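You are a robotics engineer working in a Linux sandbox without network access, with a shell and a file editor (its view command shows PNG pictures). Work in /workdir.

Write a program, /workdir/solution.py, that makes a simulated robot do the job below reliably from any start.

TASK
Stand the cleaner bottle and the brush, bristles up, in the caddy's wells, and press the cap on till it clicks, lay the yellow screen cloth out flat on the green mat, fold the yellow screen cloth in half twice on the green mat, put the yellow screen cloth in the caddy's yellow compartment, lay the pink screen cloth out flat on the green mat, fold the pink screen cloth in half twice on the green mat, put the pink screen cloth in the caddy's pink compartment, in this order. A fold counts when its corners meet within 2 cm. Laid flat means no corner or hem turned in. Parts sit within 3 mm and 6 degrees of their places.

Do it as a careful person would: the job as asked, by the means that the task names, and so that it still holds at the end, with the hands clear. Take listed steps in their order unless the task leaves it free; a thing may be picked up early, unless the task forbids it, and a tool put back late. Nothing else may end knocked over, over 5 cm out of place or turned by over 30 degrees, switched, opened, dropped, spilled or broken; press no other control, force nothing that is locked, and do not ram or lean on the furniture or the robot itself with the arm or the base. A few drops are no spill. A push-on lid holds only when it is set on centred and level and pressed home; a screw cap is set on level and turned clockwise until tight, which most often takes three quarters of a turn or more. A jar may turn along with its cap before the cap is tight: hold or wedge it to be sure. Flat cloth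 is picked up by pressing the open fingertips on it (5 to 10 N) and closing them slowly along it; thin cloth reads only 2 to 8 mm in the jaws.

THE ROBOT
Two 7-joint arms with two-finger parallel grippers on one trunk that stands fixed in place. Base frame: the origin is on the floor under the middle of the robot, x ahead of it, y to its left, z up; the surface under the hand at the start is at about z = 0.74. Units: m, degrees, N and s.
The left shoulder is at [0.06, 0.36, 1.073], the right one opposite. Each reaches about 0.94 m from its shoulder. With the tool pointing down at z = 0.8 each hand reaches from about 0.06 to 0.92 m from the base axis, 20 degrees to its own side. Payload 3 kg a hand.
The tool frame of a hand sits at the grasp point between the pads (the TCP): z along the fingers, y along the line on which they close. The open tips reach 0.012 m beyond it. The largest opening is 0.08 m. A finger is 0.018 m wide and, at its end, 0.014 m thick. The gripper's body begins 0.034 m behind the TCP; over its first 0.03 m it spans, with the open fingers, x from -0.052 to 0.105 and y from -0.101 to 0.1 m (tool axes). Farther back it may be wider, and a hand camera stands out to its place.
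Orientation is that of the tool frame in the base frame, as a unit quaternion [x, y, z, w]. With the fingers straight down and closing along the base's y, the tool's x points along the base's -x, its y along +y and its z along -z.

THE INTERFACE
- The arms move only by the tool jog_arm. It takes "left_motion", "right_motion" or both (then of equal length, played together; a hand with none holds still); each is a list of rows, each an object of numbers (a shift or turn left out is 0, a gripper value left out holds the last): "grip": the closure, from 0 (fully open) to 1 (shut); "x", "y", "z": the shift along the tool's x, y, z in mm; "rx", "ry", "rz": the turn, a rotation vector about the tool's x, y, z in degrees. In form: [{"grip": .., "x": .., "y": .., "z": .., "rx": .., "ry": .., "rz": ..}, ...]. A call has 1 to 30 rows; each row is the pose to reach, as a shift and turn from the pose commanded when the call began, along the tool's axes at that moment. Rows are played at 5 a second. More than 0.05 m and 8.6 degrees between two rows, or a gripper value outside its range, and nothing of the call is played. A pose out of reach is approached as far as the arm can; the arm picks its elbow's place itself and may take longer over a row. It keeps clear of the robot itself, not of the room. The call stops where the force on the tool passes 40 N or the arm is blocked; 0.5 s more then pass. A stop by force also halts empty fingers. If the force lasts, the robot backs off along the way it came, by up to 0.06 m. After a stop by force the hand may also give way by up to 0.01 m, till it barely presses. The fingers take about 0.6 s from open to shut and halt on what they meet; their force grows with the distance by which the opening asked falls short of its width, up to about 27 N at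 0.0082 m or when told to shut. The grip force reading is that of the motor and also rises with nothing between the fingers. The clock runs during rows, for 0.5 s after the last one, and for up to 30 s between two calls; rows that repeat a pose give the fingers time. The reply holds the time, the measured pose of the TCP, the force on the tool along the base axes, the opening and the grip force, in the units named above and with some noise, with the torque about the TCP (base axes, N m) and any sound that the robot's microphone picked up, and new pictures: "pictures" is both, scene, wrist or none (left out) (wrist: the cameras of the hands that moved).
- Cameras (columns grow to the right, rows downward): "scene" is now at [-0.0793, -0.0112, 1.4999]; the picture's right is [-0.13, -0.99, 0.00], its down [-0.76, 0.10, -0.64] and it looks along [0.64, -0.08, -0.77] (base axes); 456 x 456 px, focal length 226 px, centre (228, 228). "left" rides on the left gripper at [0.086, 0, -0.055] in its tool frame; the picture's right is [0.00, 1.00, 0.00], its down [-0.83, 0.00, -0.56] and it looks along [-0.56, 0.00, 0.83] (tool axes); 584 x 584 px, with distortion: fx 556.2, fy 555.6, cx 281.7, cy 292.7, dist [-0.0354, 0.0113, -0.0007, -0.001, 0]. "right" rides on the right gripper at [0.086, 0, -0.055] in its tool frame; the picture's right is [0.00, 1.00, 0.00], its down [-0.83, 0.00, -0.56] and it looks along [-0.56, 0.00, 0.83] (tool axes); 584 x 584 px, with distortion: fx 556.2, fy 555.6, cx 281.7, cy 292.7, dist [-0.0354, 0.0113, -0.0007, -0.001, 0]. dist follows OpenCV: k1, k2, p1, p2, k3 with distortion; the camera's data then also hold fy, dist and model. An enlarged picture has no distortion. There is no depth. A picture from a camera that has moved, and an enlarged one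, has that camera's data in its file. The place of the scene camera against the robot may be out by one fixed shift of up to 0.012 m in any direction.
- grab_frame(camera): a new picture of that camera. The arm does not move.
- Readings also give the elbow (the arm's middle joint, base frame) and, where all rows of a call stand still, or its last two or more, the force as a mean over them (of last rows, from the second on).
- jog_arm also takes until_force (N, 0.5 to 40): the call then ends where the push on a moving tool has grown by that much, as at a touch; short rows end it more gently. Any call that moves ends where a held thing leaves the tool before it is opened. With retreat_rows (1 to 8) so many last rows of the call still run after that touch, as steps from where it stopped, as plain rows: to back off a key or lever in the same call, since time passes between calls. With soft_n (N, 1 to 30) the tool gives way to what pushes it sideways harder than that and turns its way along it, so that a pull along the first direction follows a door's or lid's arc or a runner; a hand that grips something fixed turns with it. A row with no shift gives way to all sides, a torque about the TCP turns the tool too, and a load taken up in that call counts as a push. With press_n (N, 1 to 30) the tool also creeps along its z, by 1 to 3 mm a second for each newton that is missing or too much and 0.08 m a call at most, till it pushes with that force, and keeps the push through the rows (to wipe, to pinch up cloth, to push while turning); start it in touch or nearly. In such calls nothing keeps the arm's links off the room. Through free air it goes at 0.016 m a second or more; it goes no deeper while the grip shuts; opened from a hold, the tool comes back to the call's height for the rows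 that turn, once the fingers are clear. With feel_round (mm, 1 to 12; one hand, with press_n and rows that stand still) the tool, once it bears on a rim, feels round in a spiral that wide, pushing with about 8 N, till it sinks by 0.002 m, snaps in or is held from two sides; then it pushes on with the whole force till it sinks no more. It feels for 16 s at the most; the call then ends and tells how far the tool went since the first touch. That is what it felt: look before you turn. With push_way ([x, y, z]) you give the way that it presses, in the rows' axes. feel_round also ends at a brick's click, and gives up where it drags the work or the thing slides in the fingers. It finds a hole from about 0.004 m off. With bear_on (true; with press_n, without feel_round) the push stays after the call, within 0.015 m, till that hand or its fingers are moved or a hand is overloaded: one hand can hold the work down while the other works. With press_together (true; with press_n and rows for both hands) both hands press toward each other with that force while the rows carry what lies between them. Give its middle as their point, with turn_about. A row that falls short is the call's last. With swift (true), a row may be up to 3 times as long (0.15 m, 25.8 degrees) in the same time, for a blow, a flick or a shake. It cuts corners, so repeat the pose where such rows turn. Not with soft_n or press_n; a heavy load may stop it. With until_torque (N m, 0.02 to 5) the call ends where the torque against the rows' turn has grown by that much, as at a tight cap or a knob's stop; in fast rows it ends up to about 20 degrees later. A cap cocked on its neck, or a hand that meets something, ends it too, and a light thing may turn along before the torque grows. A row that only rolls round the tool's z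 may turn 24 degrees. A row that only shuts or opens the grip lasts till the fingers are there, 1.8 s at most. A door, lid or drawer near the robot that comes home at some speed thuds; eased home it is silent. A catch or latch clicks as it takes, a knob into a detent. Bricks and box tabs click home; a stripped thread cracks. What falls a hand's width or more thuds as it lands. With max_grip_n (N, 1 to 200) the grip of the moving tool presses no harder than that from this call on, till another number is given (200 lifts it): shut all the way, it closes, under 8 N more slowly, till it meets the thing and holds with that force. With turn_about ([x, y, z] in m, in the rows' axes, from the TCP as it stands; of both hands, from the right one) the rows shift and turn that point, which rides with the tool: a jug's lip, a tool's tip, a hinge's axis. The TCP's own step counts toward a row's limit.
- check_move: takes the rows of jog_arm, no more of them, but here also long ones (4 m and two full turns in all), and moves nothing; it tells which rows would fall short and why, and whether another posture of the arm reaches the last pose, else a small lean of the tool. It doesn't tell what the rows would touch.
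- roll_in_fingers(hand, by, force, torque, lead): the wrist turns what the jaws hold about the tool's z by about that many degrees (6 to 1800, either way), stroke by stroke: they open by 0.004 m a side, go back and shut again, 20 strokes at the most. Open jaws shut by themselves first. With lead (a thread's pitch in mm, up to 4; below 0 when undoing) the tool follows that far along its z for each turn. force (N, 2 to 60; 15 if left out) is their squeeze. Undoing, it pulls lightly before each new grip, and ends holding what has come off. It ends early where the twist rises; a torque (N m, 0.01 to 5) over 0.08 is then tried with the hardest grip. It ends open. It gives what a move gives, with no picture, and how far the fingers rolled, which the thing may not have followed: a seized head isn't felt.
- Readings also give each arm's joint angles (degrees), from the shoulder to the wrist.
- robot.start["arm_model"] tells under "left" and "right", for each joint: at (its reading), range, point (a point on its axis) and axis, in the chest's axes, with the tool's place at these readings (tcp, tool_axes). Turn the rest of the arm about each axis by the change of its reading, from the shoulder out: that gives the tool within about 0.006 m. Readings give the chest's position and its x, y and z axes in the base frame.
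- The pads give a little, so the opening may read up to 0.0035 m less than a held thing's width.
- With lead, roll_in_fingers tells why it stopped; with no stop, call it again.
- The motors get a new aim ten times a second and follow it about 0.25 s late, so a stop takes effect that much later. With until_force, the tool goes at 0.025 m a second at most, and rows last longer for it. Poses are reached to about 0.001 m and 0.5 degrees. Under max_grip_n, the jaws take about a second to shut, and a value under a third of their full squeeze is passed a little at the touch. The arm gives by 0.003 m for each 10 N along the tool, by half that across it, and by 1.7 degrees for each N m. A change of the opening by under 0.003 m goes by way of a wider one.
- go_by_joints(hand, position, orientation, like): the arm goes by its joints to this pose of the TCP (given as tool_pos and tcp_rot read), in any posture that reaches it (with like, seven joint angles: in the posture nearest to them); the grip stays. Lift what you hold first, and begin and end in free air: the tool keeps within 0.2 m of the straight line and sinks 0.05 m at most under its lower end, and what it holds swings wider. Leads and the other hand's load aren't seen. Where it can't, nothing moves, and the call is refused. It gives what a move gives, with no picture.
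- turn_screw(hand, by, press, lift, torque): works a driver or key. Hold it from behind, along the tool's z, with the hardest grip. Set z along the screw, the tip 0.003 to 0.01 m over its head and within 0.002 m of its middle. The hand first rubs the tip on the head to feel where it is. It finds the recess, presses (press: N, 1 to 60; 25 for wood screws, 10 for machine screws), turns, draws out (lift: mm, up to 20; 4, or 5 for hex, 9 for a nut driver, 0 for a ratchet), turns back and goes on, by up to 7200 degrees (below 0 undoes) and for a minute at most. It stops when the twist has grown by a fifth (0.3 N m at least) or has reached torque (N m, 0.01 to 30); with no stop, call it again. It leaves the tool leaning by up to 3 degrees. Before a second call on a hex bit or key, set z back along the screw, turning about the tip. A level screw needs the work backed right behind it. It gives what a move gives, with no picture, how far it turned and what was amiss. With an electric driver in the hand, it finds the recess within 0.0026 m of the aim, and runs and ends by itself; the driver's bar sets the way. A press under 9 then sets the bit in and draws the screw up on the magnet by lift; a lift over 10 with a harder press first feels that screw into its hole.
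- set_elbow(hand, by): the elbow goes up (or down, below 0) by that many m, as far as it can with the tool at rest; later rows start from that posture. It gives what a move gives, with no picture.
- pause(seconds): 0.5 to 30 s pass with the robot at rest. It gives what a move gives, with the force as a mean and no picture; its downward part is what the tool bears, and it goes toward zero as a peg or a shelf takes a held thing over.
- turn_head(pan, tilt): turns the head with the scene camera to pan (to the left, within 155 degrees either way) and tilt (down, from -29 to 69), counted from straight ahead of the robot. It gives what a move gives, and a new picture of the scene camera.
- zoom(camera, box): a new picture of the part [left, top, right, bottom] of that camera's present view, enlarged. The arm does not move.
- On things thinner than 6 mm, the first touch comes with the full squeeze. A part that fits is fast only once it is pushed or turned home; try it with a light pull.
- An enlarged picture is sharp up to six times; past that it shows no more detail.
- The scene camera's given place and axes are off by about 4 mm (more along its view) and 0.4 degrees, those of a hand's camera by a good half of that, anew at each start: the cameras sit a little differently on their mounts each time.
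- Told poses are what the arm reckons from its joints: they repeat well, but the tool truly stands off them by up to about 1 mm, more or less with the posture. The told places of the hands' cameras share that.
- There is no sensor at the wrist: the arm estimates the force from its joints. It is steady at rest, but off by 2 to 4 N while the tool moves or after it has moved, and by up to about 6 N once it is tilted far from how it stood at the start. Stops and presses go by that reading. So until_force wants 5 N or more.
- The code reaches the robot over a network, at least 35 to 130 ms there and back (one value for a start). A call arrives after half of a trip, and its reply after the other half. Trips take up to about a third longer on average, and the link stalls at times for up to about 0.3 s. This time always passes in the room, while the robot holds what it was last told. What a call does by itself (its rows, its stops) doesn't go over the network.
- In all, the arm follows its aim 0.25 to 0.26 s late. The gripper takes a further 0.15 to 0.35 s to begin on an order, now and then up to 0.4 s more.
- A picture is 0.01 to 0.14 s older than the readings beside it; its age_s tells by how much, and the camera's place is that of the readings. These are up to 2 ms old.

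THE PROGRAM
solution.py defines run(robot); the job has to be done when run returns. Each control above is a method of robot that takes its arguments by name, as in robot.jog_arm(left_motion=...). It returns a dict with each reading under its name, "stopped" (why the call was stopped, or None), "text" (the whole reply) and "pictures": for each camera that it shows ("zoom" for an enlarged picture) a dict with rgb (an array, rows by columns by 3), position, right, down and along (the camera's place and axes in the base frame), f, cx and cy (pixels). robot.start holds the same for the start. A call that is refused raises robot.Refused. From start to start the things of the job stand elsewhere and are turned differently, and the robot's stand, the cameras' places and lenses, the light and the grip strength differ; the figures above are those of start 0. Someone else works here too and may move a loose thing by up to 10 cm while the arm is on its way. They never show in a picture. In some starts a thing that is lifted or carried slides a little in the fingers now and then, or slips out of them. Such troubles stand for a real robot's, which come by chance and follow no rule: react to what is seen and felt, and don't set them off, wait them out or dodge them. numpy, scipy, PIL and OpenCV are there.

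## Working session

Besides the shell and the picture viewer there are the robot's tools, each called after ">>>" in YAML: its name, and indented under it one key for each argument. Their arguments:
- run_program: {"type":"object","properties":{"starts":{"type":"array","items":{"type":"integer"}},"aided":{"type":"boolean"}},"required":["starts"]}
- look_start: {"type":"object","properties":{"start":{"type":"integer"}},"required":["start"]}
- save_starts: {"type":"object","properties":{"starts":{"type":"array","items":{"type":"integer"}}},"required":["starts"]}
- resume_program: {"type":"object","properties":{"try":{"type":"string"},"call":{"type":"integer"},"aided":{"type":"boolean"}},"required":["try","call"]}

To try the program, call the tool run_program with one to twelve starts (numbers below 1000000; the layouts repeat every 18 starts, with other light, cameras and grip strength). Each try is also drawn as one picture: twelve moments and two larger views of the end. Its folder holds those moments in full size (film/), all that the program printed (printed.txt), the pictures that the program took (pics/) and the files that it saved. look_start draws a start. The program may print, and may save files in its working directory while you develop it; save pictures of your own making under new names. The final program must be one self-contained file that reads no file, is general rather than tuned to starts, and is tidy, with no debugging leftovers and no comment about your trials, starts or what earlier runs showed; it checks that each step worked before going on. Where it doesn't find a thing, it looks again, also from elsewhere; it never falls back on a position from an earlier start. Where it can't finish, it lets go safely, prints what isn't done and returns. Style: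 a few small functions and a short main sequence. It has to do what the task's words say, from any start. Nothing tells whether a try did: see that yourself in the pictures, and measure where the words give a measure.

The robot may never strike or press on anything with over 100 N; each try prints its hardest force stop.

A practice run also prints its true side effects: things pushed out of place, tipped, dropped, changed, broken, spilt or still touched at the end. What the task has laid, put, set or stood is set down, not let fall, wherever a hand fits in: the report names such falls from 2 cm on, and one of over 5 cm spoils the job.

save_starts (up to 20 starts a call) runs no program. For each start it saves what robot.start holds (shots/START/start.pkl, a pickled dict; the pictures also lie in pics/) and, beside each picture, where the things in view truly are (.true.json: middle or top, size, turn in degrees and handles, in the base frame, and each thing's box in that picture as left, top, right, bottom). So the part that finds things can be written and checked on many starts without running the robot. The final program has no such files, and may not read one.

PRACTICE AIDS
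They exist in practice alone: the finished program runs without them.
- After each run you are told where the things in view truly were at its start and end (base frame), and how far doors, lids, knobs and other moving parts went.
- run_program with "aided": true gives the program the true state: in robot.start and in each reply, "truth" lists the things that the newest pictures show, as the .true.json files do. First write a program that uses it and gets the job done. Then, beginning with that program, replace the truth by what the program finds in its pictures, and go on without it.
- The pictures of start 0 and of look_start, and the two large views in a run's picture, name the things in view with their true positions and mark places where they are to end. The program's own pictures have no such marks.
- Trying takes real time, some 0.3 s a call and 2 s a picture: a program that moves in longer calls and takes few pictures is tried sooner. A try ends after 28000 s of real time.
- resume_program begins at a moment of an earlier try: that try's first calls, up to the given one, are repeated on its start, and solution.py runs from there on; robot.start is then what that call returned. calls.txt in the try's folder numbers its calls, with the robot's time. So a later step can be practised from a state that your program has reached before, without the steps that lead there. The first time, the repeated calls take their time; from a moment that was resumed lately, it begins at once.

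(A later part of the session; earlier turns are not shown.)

View /workdir/view/a.png

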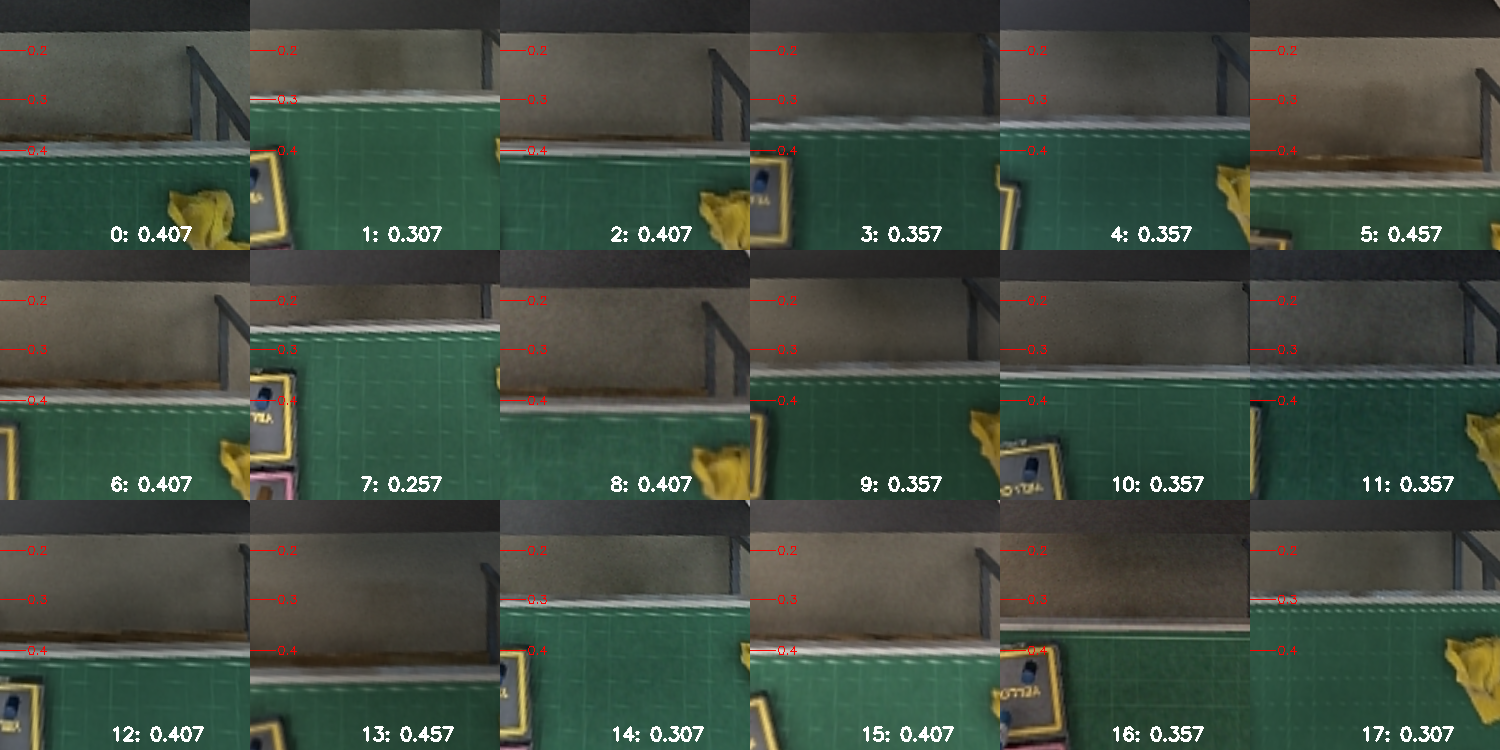

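```bash
cd /workdir; wc -l dev/*.py | tail -50; cat dev/core.py
```

```text
    16 dev/h13.py
    29 dev/h14.py
    11 dev/h15.py
    22 dev/h16.py
    13 dev/h2.py
    16 dev/h3.py
    32 dev/h4.py
    30 dev/h5.py
    42 dev/h6.py
    59 dev/h7.py
    31 dev/h8.py
    33 dev/h9.py
    86 dev/hooks.py
    26 dev/k0.py
    20 dev/k1.py
    20 dev/k2.py
    17 dev/k3.py
    11 dev/kinks.py
   148 dev/kit.py
    18 dev/known.py
     2 dev/known_gen.py
   122 dev/lib0.py
    27 dev/logger.py
    30 dev/main.py
    98 dev/mock.py
     4 dev/n.py
     9 dev/notes.py
    20 dev/off.py
    25 dev/p1.py
    18 dev/post.py
    68 dev/prim0.py
    20 dev/rel.py
    10 dev/rep.py
    11 dev/seq.py
    14 dev/sheet.py
    15 dev/showlog.py
   505 dev/skills.py
    11 dev/sn.py
     8 dev/snaps.py
    30 dev/tenttest.py
   135 dev/things.py
    13 dev/tl.py
    21 dev/tucks.py
     3 dev/v0.py
     3 dev/v0b.py
     6 dev/v1.py
     2 dev/var_gen.py
    57 dev/vis0.py
    31 dev/x1.py
  3438 total
from collections import namedtuple
from itertools import combinations, permutations, product

import numpy as np
import cv2
from scipy.ndimage import gaussian_filter1d, map_coordinates, maximum_filter1d
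from scipy.optimize import minimize
from scipy.spatial.transform import Rotation as Rot

TABLE = 0.74
TOUCH = TABLE + 0.0125      # TCP height at which the fingertips meet the mat
SIDE = {'left': 1, 'right': -1}
KEEP = float('nan')
GIVE = 0.00035      # of a pressing arm, in m per N


class Failed(Exception):
    """A step that could not be done."""


def other_hand(hand):
    return 'left' if hand == 'right' else 'right'


def unit(v):
    return v / (np.linalg.norm(v, axis=-1, keepdims=True) + 1e-12)


def cross(a, b):
    return a[..., 0] * b[..., 1] - a[..., 1] * b[..., 0]


def perp(v):
    return np.array([-v[1], v[0]])


def heading(v):
    return np.degrees(np.arctan2(v[1], v[0]))


def towards(angle):
    return np.array([np.cos(np.radians(angle)), np.sin(np.radians(angle))])


def wrap(angle, middle=0.0, period=360.0):
    return (angle - middle + period / 2) % period - period / 2 + middle


def dist(a, b):
    return float(np.linalg.norm(np.asarray(a)[:2] - np.asarray(b)[:2]))


def attitude(yaw, pitch=0.0, roll=0.0):
    """Fingers down, the hand camera looking towards yaw; pitch leans the hand over to the camera's side."""
    return Rot.from_euler('ZYX', [yaw, -pitch, roll], degrees=True) * Rot.from_quat([0, 1, 0, 0])


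class Arms:
    """Moves the hands through poses (x, y, z, yaw, pitch, roll) in the base frame."""

    def __init__(self, robot):
        self.robot, self.state, self.sounds = robot, robot.start, ''
        self.aims = {hand: self.measured(hand) for hand in SIDE}

    def measured(self, hand):
        turn = Rot.from_quat(self.state[hand + '_tcp_rot']) * Rot.from_quat([0, 1, 0, 0]).inv()
        yaw, pitch, roll = turn.as_euler('ZYX', degrees=True)
        return np.array([*self.state[hand + '_tool_pos'], wrap(yaw, -80 * SIDE[hand]), -pitch, roll])

    def pose(self, hand):
        return self.aims[hand].copy()

    def width(self, hand):
        return self.state[hand + '_width']

    def play(self, paths, openings=None, **options):
        """One call through a pose a row. Rows count from the commanded pose, so that is kept track of."""
        for hand, path in paths.items():
            origin, back = self.aims[hand][:3], attitude(*self.aims[hand][3:]).inv()
            steps = [(*back.apply(q[:3] - origin) * 1000, *(back * attitude(*q[3:])).as_rotvec(degrees=True)) for q in path]
            rows = options[hand + '_motion'] = [dict(zip(('x', 'y', 'z', 'rx', 'ry', 'rz'), map(float, s))) for s in steps]
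            for row, opening in zip(rows, (openings or {}).get(hand, ())):
                row.update({} if opening is None else {'grip': float(np.clip(1 - opening / 0.08, 0, 1))})
        self.state = self.robot.jog_arm(**{name: value for name, value in options.items() if value is not None})
        self.sounds += str(self.state.get('heard') or '')
        for hand in SIDE:
            aim, now = np.array(paths[hand][-1] if hand in paths else self.aims[hand]), self.measured(hand)
            if 'press_n' in options or options.get('pictures') or hand not in paths:
                aim[:3] = now[:3] - (0, 0, GIVE * options.get('press_n', 0) * (hand in paths))
            astray = np.linalg.norm(aim[:3] - now[:3]) > 0.009 or abs(aim[3:] - now[3:]).max() > 2
            self.aims[hand] = now if astray or self.state['stopped'] and hand in paths else aim
        return self.state

    def move(self, goals, speed=0.23, smooth=1, opening=None, pictures=None, **options):
        """goals: hand -> waypoints, KEEP or a missing value holding the last. smooth averages rows against swinging."""
        ways, most = {}, max(map(len, goals.values()))
        for hand, points in goals.items():
            way = [self.pose(hand)]
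            for point in [*points, *[()] * (most - len(points))]:
                q = np.r_[point, [KEEP] * (6 - len(point))]
                way.append(np.where(np.isnan(q), way[-1], q))
            ways[hand] = np.array(way)
        steps = [np.diff(way, axis=0) for way in ways.values()]
        seconds = np.max([np.maximum(np.linalg.norm(d[:, :3], axis=1) / speed, np.linalg.norm(d[:, 3:], axis=1) / 38)
                          for d in steps], axis=0)
        knots = np.r_[0, np.cumsum(seconds + 1e-6)]
        times = np.linspace(0, knots[-1], int(np.ceil(knots[-1] / 0.2)) + 1)[1:]
        paths, still = {}, 2 if pictures else 0
        for hand, way in ways.items():
            path = np.array([np.interp(times, knots, column) for column in way.T]).T
            path = np.vstack([way[:1]] * (smooth - 1) + [path] + [way[-1:]] * (smooth - 1 + still))
            paths[hand] = np.array([path[i:i + smooth].mean(axis=0) for i in range(len(path) - smooth + 1)])
        count = len(times) + smooth - 1 + still
        for first in range(0, count, 30):
            reply = self.play({hand: path[first:first + 30] for hand, path in paths.items()}, dict.fromkeys(paths, [opening] * 30),
                              pictures=pictures if first + 30 >= count else None, **options)
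            if reply['stopped']:
                break
        return reply

    def is_at(self, hand, pose):
        off = np.nan_to_num(self.pose(hand)[:len(pose)] - pose)
        return np.linalg.norm(off[:3]) < 0.006 and all(abs(off[3:]) < 4)

    def go(self, poses, **options):
        """Takes the hands to their poses, one after the other if they get in each other's way. True if they are there."""
        self.move({hand: [pose] for hand, pose in poses.items()}, **options)
        for hand in [*poses, *poses]:
            if not self.is_at(hand, poses[hand]):
                self.move({hand: [poses[hand]]}, **options)
        return all(self.is_at(hand, pose) for hand, pose in poses.items())
```

```bash
cd /workdir; cat dev/skills.py
```

```text
# ---------------------------------------------------------------- the work place

SHOULDER = {hand: np.array([0.06, 0.36 * side, 1.073]) for hand, side in SIDE.items()}
ELBOW_UP = [10, 10, 0, 125, 0, 55, -80]     # joint angles


def view_pose(centre, height, yaw, pitch=-30):
    """The hand pose whose camera looks at a point of the table from that height."""
    turn = attitude(yaw, pitch)
    along = turn.apply([-0.56, 0, 0.83])
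    camera = np.array([*centre[:2], TABLE]) + along * height / along[2]
    return (*(camera - turn.apply([0.086, 0, -0.055])), yaw, pitch, 0)


def strain(hand, place):
    """By how much a pose, or a place on the table, lies beyond the reach of a hand."""
    pose = np.r_[place, (0, 0, TOUCH, 0, 0, 0)[len(place):]]
    axis = attitude(*pose[3:]).apply(UP) if pose[4:].any() else -UP
    wrist = pose[:3] - 0.207 * axis - SHOULDER[hand]
    stretch = np.hypot(np.linalg.norm(np.cross(wrist, axis)) - 0.088, wrist @ axis) - 0.711
    return max(stretch, 0.24 - dist(pose, SHOULDER[hand]), 0.27 - pose[0])


def in_reach(hand, place):
    return strain(hand, place) < 0


def pair(middle, angle, gap, z, pitch=0):
    """Poses of two hands side by side, cameras outward, the pair facing angle."""
    return {hand: (*(middle + side * towards(angle + 90) * gap / 2), z, angle - 90 * side, pitch, 0)
            for hand, side in SIDE.items()}


def leaning(poses, ahead, roll):
    """The same poses with the fingers pointing that many degrees ahead."""
    return {hand: (*pose[:5], roll * np.sign(towards(pose[3] + 90) @ ahead)) for hand, pose in poses.items()}


def in_turn(*pairs):
    return {hand: [poses[hand] for poses in pairs] for hand in SIDE}


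def pair_angle(left, right):
    return wrap(heading(np.subtract(left[:2], right[:2])) - 90)


def lean(gap):
    """Hands that work close together lean apart."""
    return float(np.clip((0.16 - gap) * 250, 0, 15))


class Bench(Arms):
    """The arms together with what has been found out about the work place."""

    def __init__(self, robot):
        super().__init__(robot)
        self.errors = {}        # of the hand cameras' mounts
        self.mat = None         # near edge, far edge, left edge
        self.caddy = None       # x, y, and the heading from the yellow to the pink compartment
        self.places = {}        # where each part and cloth was last seen or put
        self.other = None       # outline of the cloth that waits its turn

    def picture(self, hand):
        return corrected(self.state['pictures'][hand], self.errors.get(hand, np.zeros(6)))

    def calibrate(self, centre):
        views = []
        for turn, height, pitch in ((50, 0.3, 0), (0, 0.47, -8), (-50, 0.3, 0)):
            self.move({hand: [view_pose(centre, height, turn - 90 * side, pitch)] for hand, side in SIDE.items()},
                      smooth=2, opening=0.08, pictures='wrist')
            views += [(hand, self.state['pictures'][hand]) for hand in SIDE]
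        self.errors = mount_errors(views, centre)

    def find_bearings(self):
        """Finds the mat and the caddy with the head's camera, then more closely with those of the hands."""
        pic = self.state['pictures']['scene']
        for pan in (0, -25, 25, None):
            self.mat = mat_bounds(pic, (0.65, 0), 0.75)
            self.caddy, match = caddy_pose(pic, (0.65, -0.15), 0.5)
            if self.mat is not None and match > 0.25:
                break
            if pan is None:
                raise Failed('the mat and the caddy are not to be seen')
            self.move({hand: [(0.45, 0.6 * side, 1.1)] for hand, side in SIDE.items()})
            pic = self.robot.turn_head(pan=pan, tilt=48)['pictures']['scene']
        near, right, left = self.room()
        for name in COMPARTMENTS:
            ring = self.outline_in(pic, name, (near + 0.2, left))
            self.places[name] = np.array([near + 0.2, left]) if ring is None else ring.mean(axis=0)
        self.calibrate(np.array([near + 0.15, right + 0.14]))
        end = ((self.mat[0] + self.mat[1]) / 2, self.mat[2] - 0.2)
        self.move({'left': [view_pose(end, 0.6, -90)], 'right': [self.rest_pose('right')]}, pictures='wrist')
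        closer = mat_bounds(self.picture('left'), end, 0.33)
        if closer is not None:
            self.mat = np.where(abs(closer - self.mat) < 0.04, closer, self.mat)

    def look_at_caddy(self, *first_view):
        """Finds the caddy anew with the right hand's camera from (height, yaw, pitch), and gives the picture."""
        self.untwist()
        self.park('left')
        for view in (first_view, (0.58, 90, -10), (0.58, 45, -10)):
            self.move({'right': [view_pose(self.caddy, *view)]}, opening=0.08, pictures='wrist')
            pic = self.picture('right')
            caddy, match = caddy_pose(pic, self.caddy, 0.3)
            if match > 0.4:
                self.caddy = caddy
                return balanced(pic, caddy)
        raise Failed('the caddy is not to be seen')

    def well(self, part):
        return in_caddy(self.caddy, part.well)

    def caddy_corners(self, margin=0.0):
        return in_caddy(self.caddy, rectangle((0, 0), 0.195 + margin, 0.128 + margin))

    def room(self):
        """The free part of the mat: its near, right and left bounds."""
        return max(self.mat[0] + 0.02, 0.38), self.caddy_corners()[:, 1].max() + 0.04, self.mat[2] - 0.16

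    def placed(self, figure):
        """The shift that brings a figure into the free part of the mat, as near to both arms as may be."""
        near, right, left = self.room()
        low, high = np.min(figure, axis=0), np.max(figure, axis=0)
        return np.array([near - low[0], max(right - low[1], min(-(low[1] + high[1]) / 2, left - high[1]))])

    def rest_pose(self, hand):
        y = self.room()[1] - 0.2 if hand == 'right' else max(self.room()[1] + 0.35, 0.3)
        return (0.53, y, 1.03, -90 * SIDE[hand], 0, 0)

    def park(self, hand):
        if not self.is_at(hand, self.rest_pose(hand)):
            self.move({hand: [self.rest_pose(hand)]})

    def untwist(self):
        """Sets right an empty arm whose elbow has wandered aside, before it meets a joint's limit or the other arm."""
        for hand in SIDE:
            joints, pose = self.state[hand + '_joint angles'], self.rest_pose(hand)
            if abs(joints[2]) > 25 or joints[3] < 20:
                self.move({hand: [(KEEP, KEEP, max(self.pose(hand)[2], 1.0))]})
                try:
                    self.state = self.robot.go_by_joints(hand=hand, position=[float(v) for v in pose[:3]], like=ELBOW_UP,
                                                         orientation=attitude(*pose[3:]).as_quat().tolist())
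                except self.robot.Refused as why:
                    note(self, 'REFUSED', hand, joints, why)
                self.aims[hand] = self.measured(hand)

    def outline_in(self, pic, name, centre):
        """The largest outline of a colour on the mat to the left of the caddy."""
        self.plan = plan = Plan(pic, centre, 0.36, TABLE + 0.002)
        bounds = [(self.mat[0] - 0.03, self.caddy[1]), (self.mat[1] + 0.1, self.mat[2] + 0.03)]
        within = cv2.rectangle(np.zeros(plan.rgb.shape[:2], np.uint8), *plan.pixels(bounds).tolist(), 1, -1)
        cv2.fillPoly(within, [plan.pixels(self.caddy_corners(-0.005))], 0)
        return largest(plan, cv2.morphologyEx(colour(plan.rgb, name), cv2.MORPH_CLOSE, np.ones((3, 3), np.uint8)) & within)

    def cloth_outline(self, name, centre, height):
        """The cloth's outline as the left hand's camera sees it from above, and whether it is seen whole."""
        views = [view_pose(centre + 0.1 * height * towards(yaw), height, yaw) for yaw in (-90, -115, -140, -165)]
        self.untwist()
        self.move({'left': [min(views, key=lambda view: max(strain('left', view), -0.04))], 'right': [self.rest_pose('right')]},
                  opening=0.08, pictures='wrist')
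        pic = self.picture('left')
        ring = self.outline_in(pic, name, centre)
        if ring is None:
            return None, False
        u, v = project(pic, np.c_[ring, np.full(len(ring), TABLE)]).T
        across = abs(u - pic['cx'])
        return ring, not np.any((across > 274) | (v < 6) | (v > 576) | ((v > 420) & (across > 188)))

    def find_cloth(self, name, height=0.52):
        """The cloth's outline, looked for where it should be and then all over the mat. None if it is not there."""
        near, right, left = self.room()
        others = [np.array([x, y]) for y in (left, right + 0.1) for x in (near + 0.28, near + 0.1)]
        centre = self.places[name]
        for _ in range(7):
            ring, whole = self.cloth_outline(name, np.array([np.clip(centre[0], 0.42, 0.74), centre[1]]), height)
            if whole or ring is None and not others:
                break
            centre, height = others.pop(0) if ring is None else (ring.min(axis=0) + ring.max(axis=0)) / 2, 0.58
        if ring is not None:
            self.places[name] = ring.mean(axis=0)
            seen(self, name, ring)
        return ring

    def cloth_in_caddy(self, name):
        plan = Plan(self.look_at_caddy(0.47, 90, -26), self.caddy, 0.28, FLOOR + 0.004)
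        within = cv2.fillPoly(np.zeros(plan.rgb.shape[:2], np.uint8), [plan.pixels(self.caddy_corners(0.03))], 1)
        ring = largest(plan, cv2.morphologyEx(colour(plan.rgb, name) & within, cv2.MORPH_OPEN, disc(19)))
        seen(self, name, ring, plan)
        return ring

    def on_mat(self, points, margin):
        return all(self.mat[0] - margin < x < self.mat[1] + margin and y < self.mat[2] + margin for x, y in points)

    def can_pinch(self, hand, spot):
        fingers = [spot.at + towards(spot.across) * offset for offset in (-0.04, 0, 0.04)]
        blocks = [self.caddy_corners(0.008)] + ([] if self.other is None else [self.other])
        return (in_reach(hand, spot.at) and in_reach(hand, spot.at + spot.shift) and self.on_mat(fingers, 0.014)
                and all(depth_in(block, finger) < -0.012 for block in blocks for finger in fingers))

    def can_hold(self, spots):
        left, right = spots['left'].at, spots['right'].at
        angle, gap = pair_angle(left, right), dist(left, right)
        yaws = [wrap(spots[hand].across + 90, angle - 90 * side, 180) for hand, side in SIDE.items()]
        twist = max(abs(yaw - angle + 90 * side) for yaw, side in zip(yaws, SIDE.values()))
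        return (abs(angle) < (62 if gap > 0.2 else 50) and gap > 0.095 + 0.002 * twist
                and all(abs(yaw + 80 * side) < 90 for yaw, side in zip(yaws, SIDE.values()))
                and all(self.can_pinch(hand, spot) for hand, spot in spots.items()))


# ---------------------------------------------------------------- handling cloth

def wobbling(path):
    """The path with a slight turn in every other row: a row without any motion would wait for the fingers."""
    path = np.array(path)
    path[-2::-2, 3] += 0.6
    return path


def slide(bench, shifts, last, step, force):
    """Presses the fingertips on the cloth and takes them to another opening in steps, each hand shifting along."""
    ends = {hand: bench.pose(hand)[:2] + shift for hand, shift in shifts.items()}
    for _ in range(3):
        firsts = {hand: bench.width(hand) for hand in shifts}
        counts = {hand: int(abs(last - opening) / step + 0.5) for hand, opening in firsts.items()}
        rows = np.arange(-5, max(counts.values()) + 2)
        paths, openings = {}, {}
        for hand, end in ends.items():
            pose, parts = bench.pose(hand), np.clip(rows / max(counts[hand], 1), 0, 1)
            path = np.array([[*(pose[:2] + part * (end - pose[:2])), *pose[2:]] for part in parts])
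            paths[hand] = wobbling(path) if dist(end, pose) < 0.001 * counts[hand] else path
            openings[hand] = [None] * 5 + list(np.linspace(firsts[hand], last, counts[hand] + 1)[1:])
        reply = bench.play(paths, openings, press_n=force, max_grip_n=200)
        if not reply['stopped'] or all(abs(bench.width(hand) - last) < 0.005 for hand in shifts):
            break


def squeeze(bench, hands, rise, ease=0.003):
    """Eases the fingertips off the mat, shuts them and lifts. Cloth that is squeezed and pressed at once rears up."""
    eased = {hand: np.r_[bench.pose(hand)[:2], bench.measured(hand)[2] + ease, bench.pose(hand)[3:]] for hand in hands}
    paths = {hand: [pose + (0, 0, rise * part, 0, 0, 0) for part in (0, 0, 0, 0.3, 1)] for hand, pose in eased.items()}
    for openings in ([None, 0], [0], [0]):
        if not bench.play(paths, dict.fromkeys(hands, openings), max_grip_n=P['grip'])['stopped']:
            break


def holding(bench, hands):
    return [hand for hand in hands if bench.width(hand) > 0.0009]


def hover(bench, spots, span):
    """Brings the open hands over their spots. True if they get there."""
    angle, pitch = 0, 0
    if len(spots) == 2:
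        angle, pitch = pair_angle(spots['left'].at, spots['right'].at), lean(dist(spots['left'].at, spots['right'].at))
    for hand in set(SIDE) - set(spots):
        bench.park(hand)
    yaws = {hand: wrap(spot.across + 90, angle - (90 if len(spots) == 2 else 80) * SIDE[hand], 180) for hand, spot in spots.items()}
    return bench.go({hand: (*spot.at, TOUCH + 0.07, yaws[hand], pitch, 0) for hand, spot in spots.items()}, opening=span, max_grip_n=200)


def pinch(bench, spots, span=SPAN, force=7, rise=0.025, step=0.008, ajar=0.013):
    """Presses the open fingertips on the cloth, closes them slowly and lifts a little. True if every hand has cloth."""
    bench.move({hand: [(*spot.at, TOUCH + 0.008)] for hand, spot in spots.items()}, speed=0.16)
    slide(bench, {hand: spot.shift * (1 - ajar / span) for hand, spot in spots.items()}, ajar, step, force)
    squeeze(bench, spots, rise)
    return len(holding(bench, spots)) == len(spots)


def smooth_out(bench, shifts, span, force):
    """Opens the fingers while they press on the cloth, which spreads what they had pinched up, and lifts them."""
    slide(bench, shifts, span, span / 5, force)
    bench.move({hand: [(KEEP, KEEP, TOUCH + 0.08)] for hand in shifts})


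def put_back(bench, spots, span=SPAN):
    if all(dist(bench.pose(hand), spot.at + spot.shift) < 0.02 and bench.pose(hand)[2] < TOUCH + 0.05
           for hand, spot in spots.items()):
        bench.move({hand: [(KEEP, KEEP, TOUCH + 0.005)] for hand in spots}, speed=0.08)
        smooth_out(bench, {hand: -spot.shift for hand, spot in spots.items()}, span, 7)


def let_down(bench):
    """Sets down the cloth that still hangs from a hand, and gives its new middle."""
    near, right, left = bench.room()
    for hand in holding(bench, [hand for hand in SIDE if bench.width(hand) < 0.03]):
        other = other_hand(hand)
        x, y = near + 0.12, right + (0.34 if hand == 'left' else 0.06)
        bench.move({hand: [(KEEP, KEEP, 1.1), (x, y - 0.25 * SIDE[hand], 1.1), (x, y, TOUCH + 0.012)],
                    other: [(KEEP, KEEP, 1.1), bench.rest_pose(other), ()]}, smooth=3)
        bench.move({hand: [()]}, opening=0.06)
        bench.move({hand: [(KEEP, KEEP, TOUCH + 0.08)]})
    return np.array([near + 0.12, right + 0.2])


def drag_out(bench, ring, first, last, skip=0):
    """Lifts the cloth by one tip and draws it along the mat from first to last. Gives its new middle."""
    middle = ring.mean(axis=0)
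    ranked = sorted(tips(ring), key=lambda tip: (dist(tip.at, last) < 0.09) - tip.corner - 4 * dist(tip.at, middle))
    spots = [spot for tip in ranked for spot in tip_spots(tip)] + [edge_spot(ring, i) for i in range(0, len(ring), 20)]
    choices = [(hand, spot) for hand in SIDE for spot in spots if bench.can_pinch(hand, spot)]
    if not choices:
        raise Failed('no part of the cloth can be reached')
    hand, spot = choices[skip % len(choices)]
    show(bench, {hand: spot}, 'drag')
    if not (hover(bench, {hand: spot}, SPAN) and pinch(bench, {hand: spot})):
        note(bench, 'MISS', bench.width(hand))
        put_back(bench, {hand: spot})
        return None
    if hand == 'right':
        return let_down(bench)
    over = middle if in_reach(hand, middle) else spot.at
    bench.move({hand: [(*over, 1.0), (*over, 1.16), (*first, 1.16, -90)]}, smooth=4)
    bench.move({hand: [(*(first + 0.36 * (last - first)), 1.04), (*(first + 0.87 * (last - first)), 0.81),
                       (*last, TOUCH + 0.01)]}, speed=0.19, smooth=3)
    bench.move({hand: [()]}, opening=0.06)
    bench.move({hand: [(KEEP, KEEP, TOUCH + 0.08)]})
    return (first + last) / 2


def lay_course(bench, hold, gap, top):
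    """Where a held cloth is laid: the pair's angle, the way of the drag, its length and end, and the cloth's middle."""
    held = pair_angle(hold.spots['left'].at, hold.spots['right'].at)
    way = -1 if hold.body is None or hold.body @ towards(held) > 0 else 1
    side = SIDE.get(hold.corner_hand, 1)
    courses = []
    for angle in (35 * side, 0) if hold.corner_hand and hold.length < 0.17 else (0,):
        ahead, across = way * towards(angle), side * towards(angle + 90)
        if hold.body is None:
            figure = [across * (gap / 2 + 0.03), -across * (gap / 2 + 0.03), ahead * 0.08, -ahead * 0.22]
        else:
            corner = across * (gap / 2 + 0.014) + ahead * 0.085
            figure = [corner - a * across - b * ahead for a in (0, min(gap + 0.07, SIZE)) for b in (0, SIZE)]
        end = bench.placed(figure)
        runs = [run for run in np.arange(0.1, top - TABLE, 0.01)
                if all(in_reach(hand, pose) for hand, pose in pair(end - ahead * run, angle, gap, top).items())]
        runs *= all(in_reach(hand, pose) for hand, pose in pair(end + ahead * 0.04, angle, gap, TOUCH).items())
        courses.append((angle, ahead, max(runs, default=0.1), end, end + (np.min(figure, axis=0) + np.max(figure, axis=0)) / 2))
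    return max(courses, key=lambda course: min(course[2], 0.27))


def spread(bench, hold, span):
    """Lifts the cloth in two hands, pulls it taut and lays it down with its body trailing. Gives its new middle."""
    spots = {hand: widened(spot, span) for hand, spot in hold.spots.items()}
    draw(bench)
    if not (hover(bench, spots, span) and pinch(bench, spots, span)):
        note(bench, 'MISS', bench.width('left'), bench.width('right'))
        put_back(bench, spots, span)
        return None
    left, right = bench.pose('left')[:2], bench.pose('right')[:2]
    gap = dist(left, right)
    pitch, top = lean(gap), 1.04 if hold.length > 0.22 and hold.body is not None else 1.1
    angle, ahead, run, end, middle = lay_course(bench, hold, max(gap, hold.length), top)
    start, over = end - ahead * run, (left + right) / 2 + (0 if hold.body is None else 0.08 * hold.body)
    bench.move(in_turn(pair(over, pair_angle(left, right), gap, 0.97, pitch), pair(start, angle, gap, top, pitch)), smooth=4)
    if len(holding(bench, SIDE)) == 2:
        bench.move(in_turn(pair(start, angle, max(gap, hold.length) + 0.05, top, pitch)), speed=0.025, until_force=5)
    note(bench, 'gap', round(gap, 3), round(dist(bench.pose('left'), bench.pose('right')), 3), 'run', round(run, 2), bench.width('left'), bench.width('right'))
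    gap = dist(bench.pose('left'), bench.pose('right'))
    low = TOUCH + P['h']
    course = [(run, top), (0.66 * run, TABLE + 0.72 * (top - TABLE)), (0.08, 0.81), (0.03, low), (0, low)]
    if len(holding(bench, SIDE)) == 2:
        bench.move(in_turn(*[leaning(pair(end - ahead * back, angle, gap, z, pitch), ahead, P['tilt'] * (z < 0.85)) for back, z in course]), speed=0.16, smooth=4, pictures=P['pics'])
    if len(holding(bench, SIDE)) < 2:
        note(bench, 'LOST', bench.width('left'), bench.width('right'))
        return let_down(bench)
    bench.move(in_turn(leaning(pair(end, angle, gap, TOUCH + 0.005, pitch), ahead, P['tilt']),
                       pair(end + ahead * 0.003, angle, gap, TOUCH + 0.002, pitch)), speed=0.04, pictures=P['pics'])
    note(bench, 'down', bench.pose('left')[:2].round(3).tolist(), bench.pose('right')[:2].round(3).tolist(), ahead.round(2).tolist())
    smooth_out(bench, dict.fromkeys(SIDE, ahead * P['fwd']), 0.08, 5)
    return middle


def nip(bench, at, yaw, span, shift, roll=0):
    """A pinch of the right hand, which leans away from the caddy's wells. True if it has cloth."""
    above = (*at, TOUCH + 0.14, yaw, -12, roll)
    bench.park('left')
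    if not bench.go({'right': above}, opening=span, max_grip_n=200):
        return False
    bench.move({'right': [(*at, TOUCH + 0.014)]})
    slide(bench, {'right': shift}, 0.012, 0.004, 5)
    squeeze(bench, ['right'], 0.004, 0.002)
    return bool(holding(bench, ['right']))


def fetch_back(bench, name):
    """Takes a cloth out of the caddy and lays it on the mat."""
    for attempt in range(4):
        ring = bench.cloth_in_caddy(name)
        if ring is None:
            return
        show(bench, {}, 'fetch')
        places = [in_caddy(bench.caddy, np.add(middle, offset)) for middle in COMPARTMENTS.values()
                  for offset in product((-0.035, 0, 0.035), (0, 0.03, 0.06))]
        at = sorted(places, key=lambda place: -depth_in(ring, place))[attempt]
        if nip(bench, at, bench.caddy[2] + 90, 0.06, np.zeros(2)):
            bench.places[name] = let_down(bench)
            return
        bench.move({'right': [(KEEP, KEEP, TOUCH + 0.14)]})


def on_the_mat(bench, name):
    """The cloth's outline on the mat; it is fetched if it lies in the caddy."""
    ring = bench.find_cloth(name)
    if ring is None:
        fetch_back(bench, name)
        ring = bench.find_cloth(name)
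    if ring is None:
        raise Failed(f'the {name} cloth is not to be found')
    return ring


def turn_on_mat(bench, ring, angle):
    """Turns the cloth about its middle under the open fingertips and shifts it within reach. Gives its new middle."""
    middle = centre_of(ring)
    turned = (ring - middle) @ np.array([towards(angle), towards(angle + 90)])
    goal = bench.placed(turned)
    pivot = np.maximum(goal, (goal[0], bench.room()[1] + np.linalg.norm(turned, axis=1).max() - 0.04))
    bench.park('right')
    if bench.go({'left': (*middle, TOUCH + 0.07, -85 - angle / 2, 0, 0)}, opening=0.08):
        bench.move({'left': [(KEEP, KEEP, TOUCH + 0.008)]}, speed=0.16)
        bench.play({'left': [bench.pose('left')] * 5}, press_n=5)
        bench.move({'left': [pivot, (*pivot, KEEP, -85 + angle / 2), goal]}, speed=0.08, press_n=5)
        bench.move({'left': [(KEEP, KEEP, TOUCH + 0.08)]})
    return goal


def comb_corners(bench, corners):
    """Strokes the corners of an open cloth outward, two at a time, so that none stays turned up."""
    side = int(abs(corners[1] - corners[0])[1] < abs(corners[2] - corners[1])[1])
    for a, b in ((corners[k], corners[(k + 1) % 4]) for k in (side, side + 2)):
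        along, inward = unit(b - a), perp(unit(b - a))
        spots = by_hand(*[Spot(at + 0.065 * inward, heading(inward), -0.04 * inward) for at in (a + 0.012 * along, b - 0.012 * along)])
        if bench.can_hold(spots) and hover(bench, spots, 0.001):
            low = {hand: (*spot.at, TOUCH + 0.006, *bench.pose(hand)[3:5]) for hand, spot in spots.items()}
            bench.move(in_turn(leaning(low, -inward, 3)), speed=0.16)
            smooth_out(bench, {hand: spot.shift for hand, spot in spots.items()}, 0.08, 5)


def ranked_holds(ring, crosswise, tried):
    """All ways to take the cloth in two hands, the best first. tried: the way into the cloth from a hem that was of no use."""
    found = tips(ring)
    holds = [*corner_holds(ring, found), *hem_holds(ring, found), *(cross_holds(ring, found) if crosswise else ())]
    holds = [hold._replace(worth=hold.worth * 0.4 * (area(ring) > 0.85 * SIZE ** 2)) if hold.body is not None and hold.body @ tried > 0.7 else hold for hold in holds]
    return sorted((hold for hold in holds if hold.worth > 0.11), key=lambda hold: -hold.worth)


def worth_turning(ring, best, handy):
    """Whether a hem that the hands can't get at promises much more than the best one that they can."""
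    return (best.body is not None and best.worth > max(0.6, 1.3 * handy[0].worth if handy else 0)
            and depth_in(ring, centre_of(ring)) > 0.055 and in_reach('left', centre_of(ring)))


def lay_flat(bench, name):
    """Opens the cloth out step by step until it lies flat where it can be folded. Gives its corners."""
    misses, stalls, widest, crosswise, turned, laid = 0, 0, 0, True, False, np.zeros(2)
    for step in range(P['rounds']):
        ring = on_the_mat(bench, name)
        if has_shape(ring, SIZE, SIZE, 0.03) and not turned and not misses:
            show(bench, {}, 'comb')
            comb_corners(bench, quad(ring))
            ring = on_the_mat(bench, name)
        corners = corners_of(ring)
        if has_shape(ring, SIZE, SIZE, 0.011 + P['slack'] * step) and bench.on_mat(corners, 0.004) and first_creases(bench, corners):
            return corners
        if area(ring) > widest + 0.002:
            stalls, widest = 0, area(ring)
        elif not misses and not turned:
            stalls += 1
        holds = ranked_holds(ring, crosswise, laid * (stalls > 0)) if misses < 4 and stalls < 4 else []
        handy = [hold for hold in holds if bench.can_hold(hold.spots)]
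        turned = bool(holds) and not turned and worth_turning(ring, holds[0], handy)
        if turned:
            show(bench, holds[0].spots, f'turn{-heading(holds[0].body):.0f}')
            bench.places[name], laid = turn_on_mat(bench, ring, -heading(holds[0].body)), np.zeros(2)
            continue
        if handy:
            hold = handy[min(misses // 2, len(handy) - 1)]
            show(bench, hold.spots, f'{"x" if hold.body is None else "h" if hold.corner_hand else "c"}{hold.worth:.1f}')
            middle = spread(bench, hold, SPAN + 0.014 * (misses % 2))
            laid = np.zeros(2) if hold.body is None or middle is None else np.array([np.sign(hold.body[0]), 0])
        else:
            near, right, left = bench.room()
            first = np.array([near + 0.1, max(right + 0.02, -0.16)])
            middle = drag_out(bench, ring, first, np.array([near + 0.1, min(first[1] + 0.42, left + 0.08)]), misses)
            widest = 0
        misses = misses + 1 if middle is None else 0
        if middle is not None:
            bench.places[name], crosswise = middle, not handy or hold.body is not None
    raise Failed(f'the {name} cloth does not come to lie flat')


def move_aside(bench, name):
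    """Gathers the cloth that has to wait at the mat's far left if it is in the other's way."""
    near, right, left = bench.room()
    x, y = min(bench.mat[1] - 0.1, 0.8), bench.mat[2] - 0.085
    for attempt in range(3):
        ring = on_the_mat(bench, name)
        if attempt == 2 or not np.any((ring[:, 0] < near + 0.33) & (ring[:, 1] < min(right + 0.38, left - 0.04))):
            break
        if drag_out(bench, ring, np.array([x - 0.08, y]), np.array([x + 0.02, y]), attempt) is not None:
            bench.places[name] = np.array([x - 0.04, y])
    show(bench, {}, 'aside')
    return ring
```

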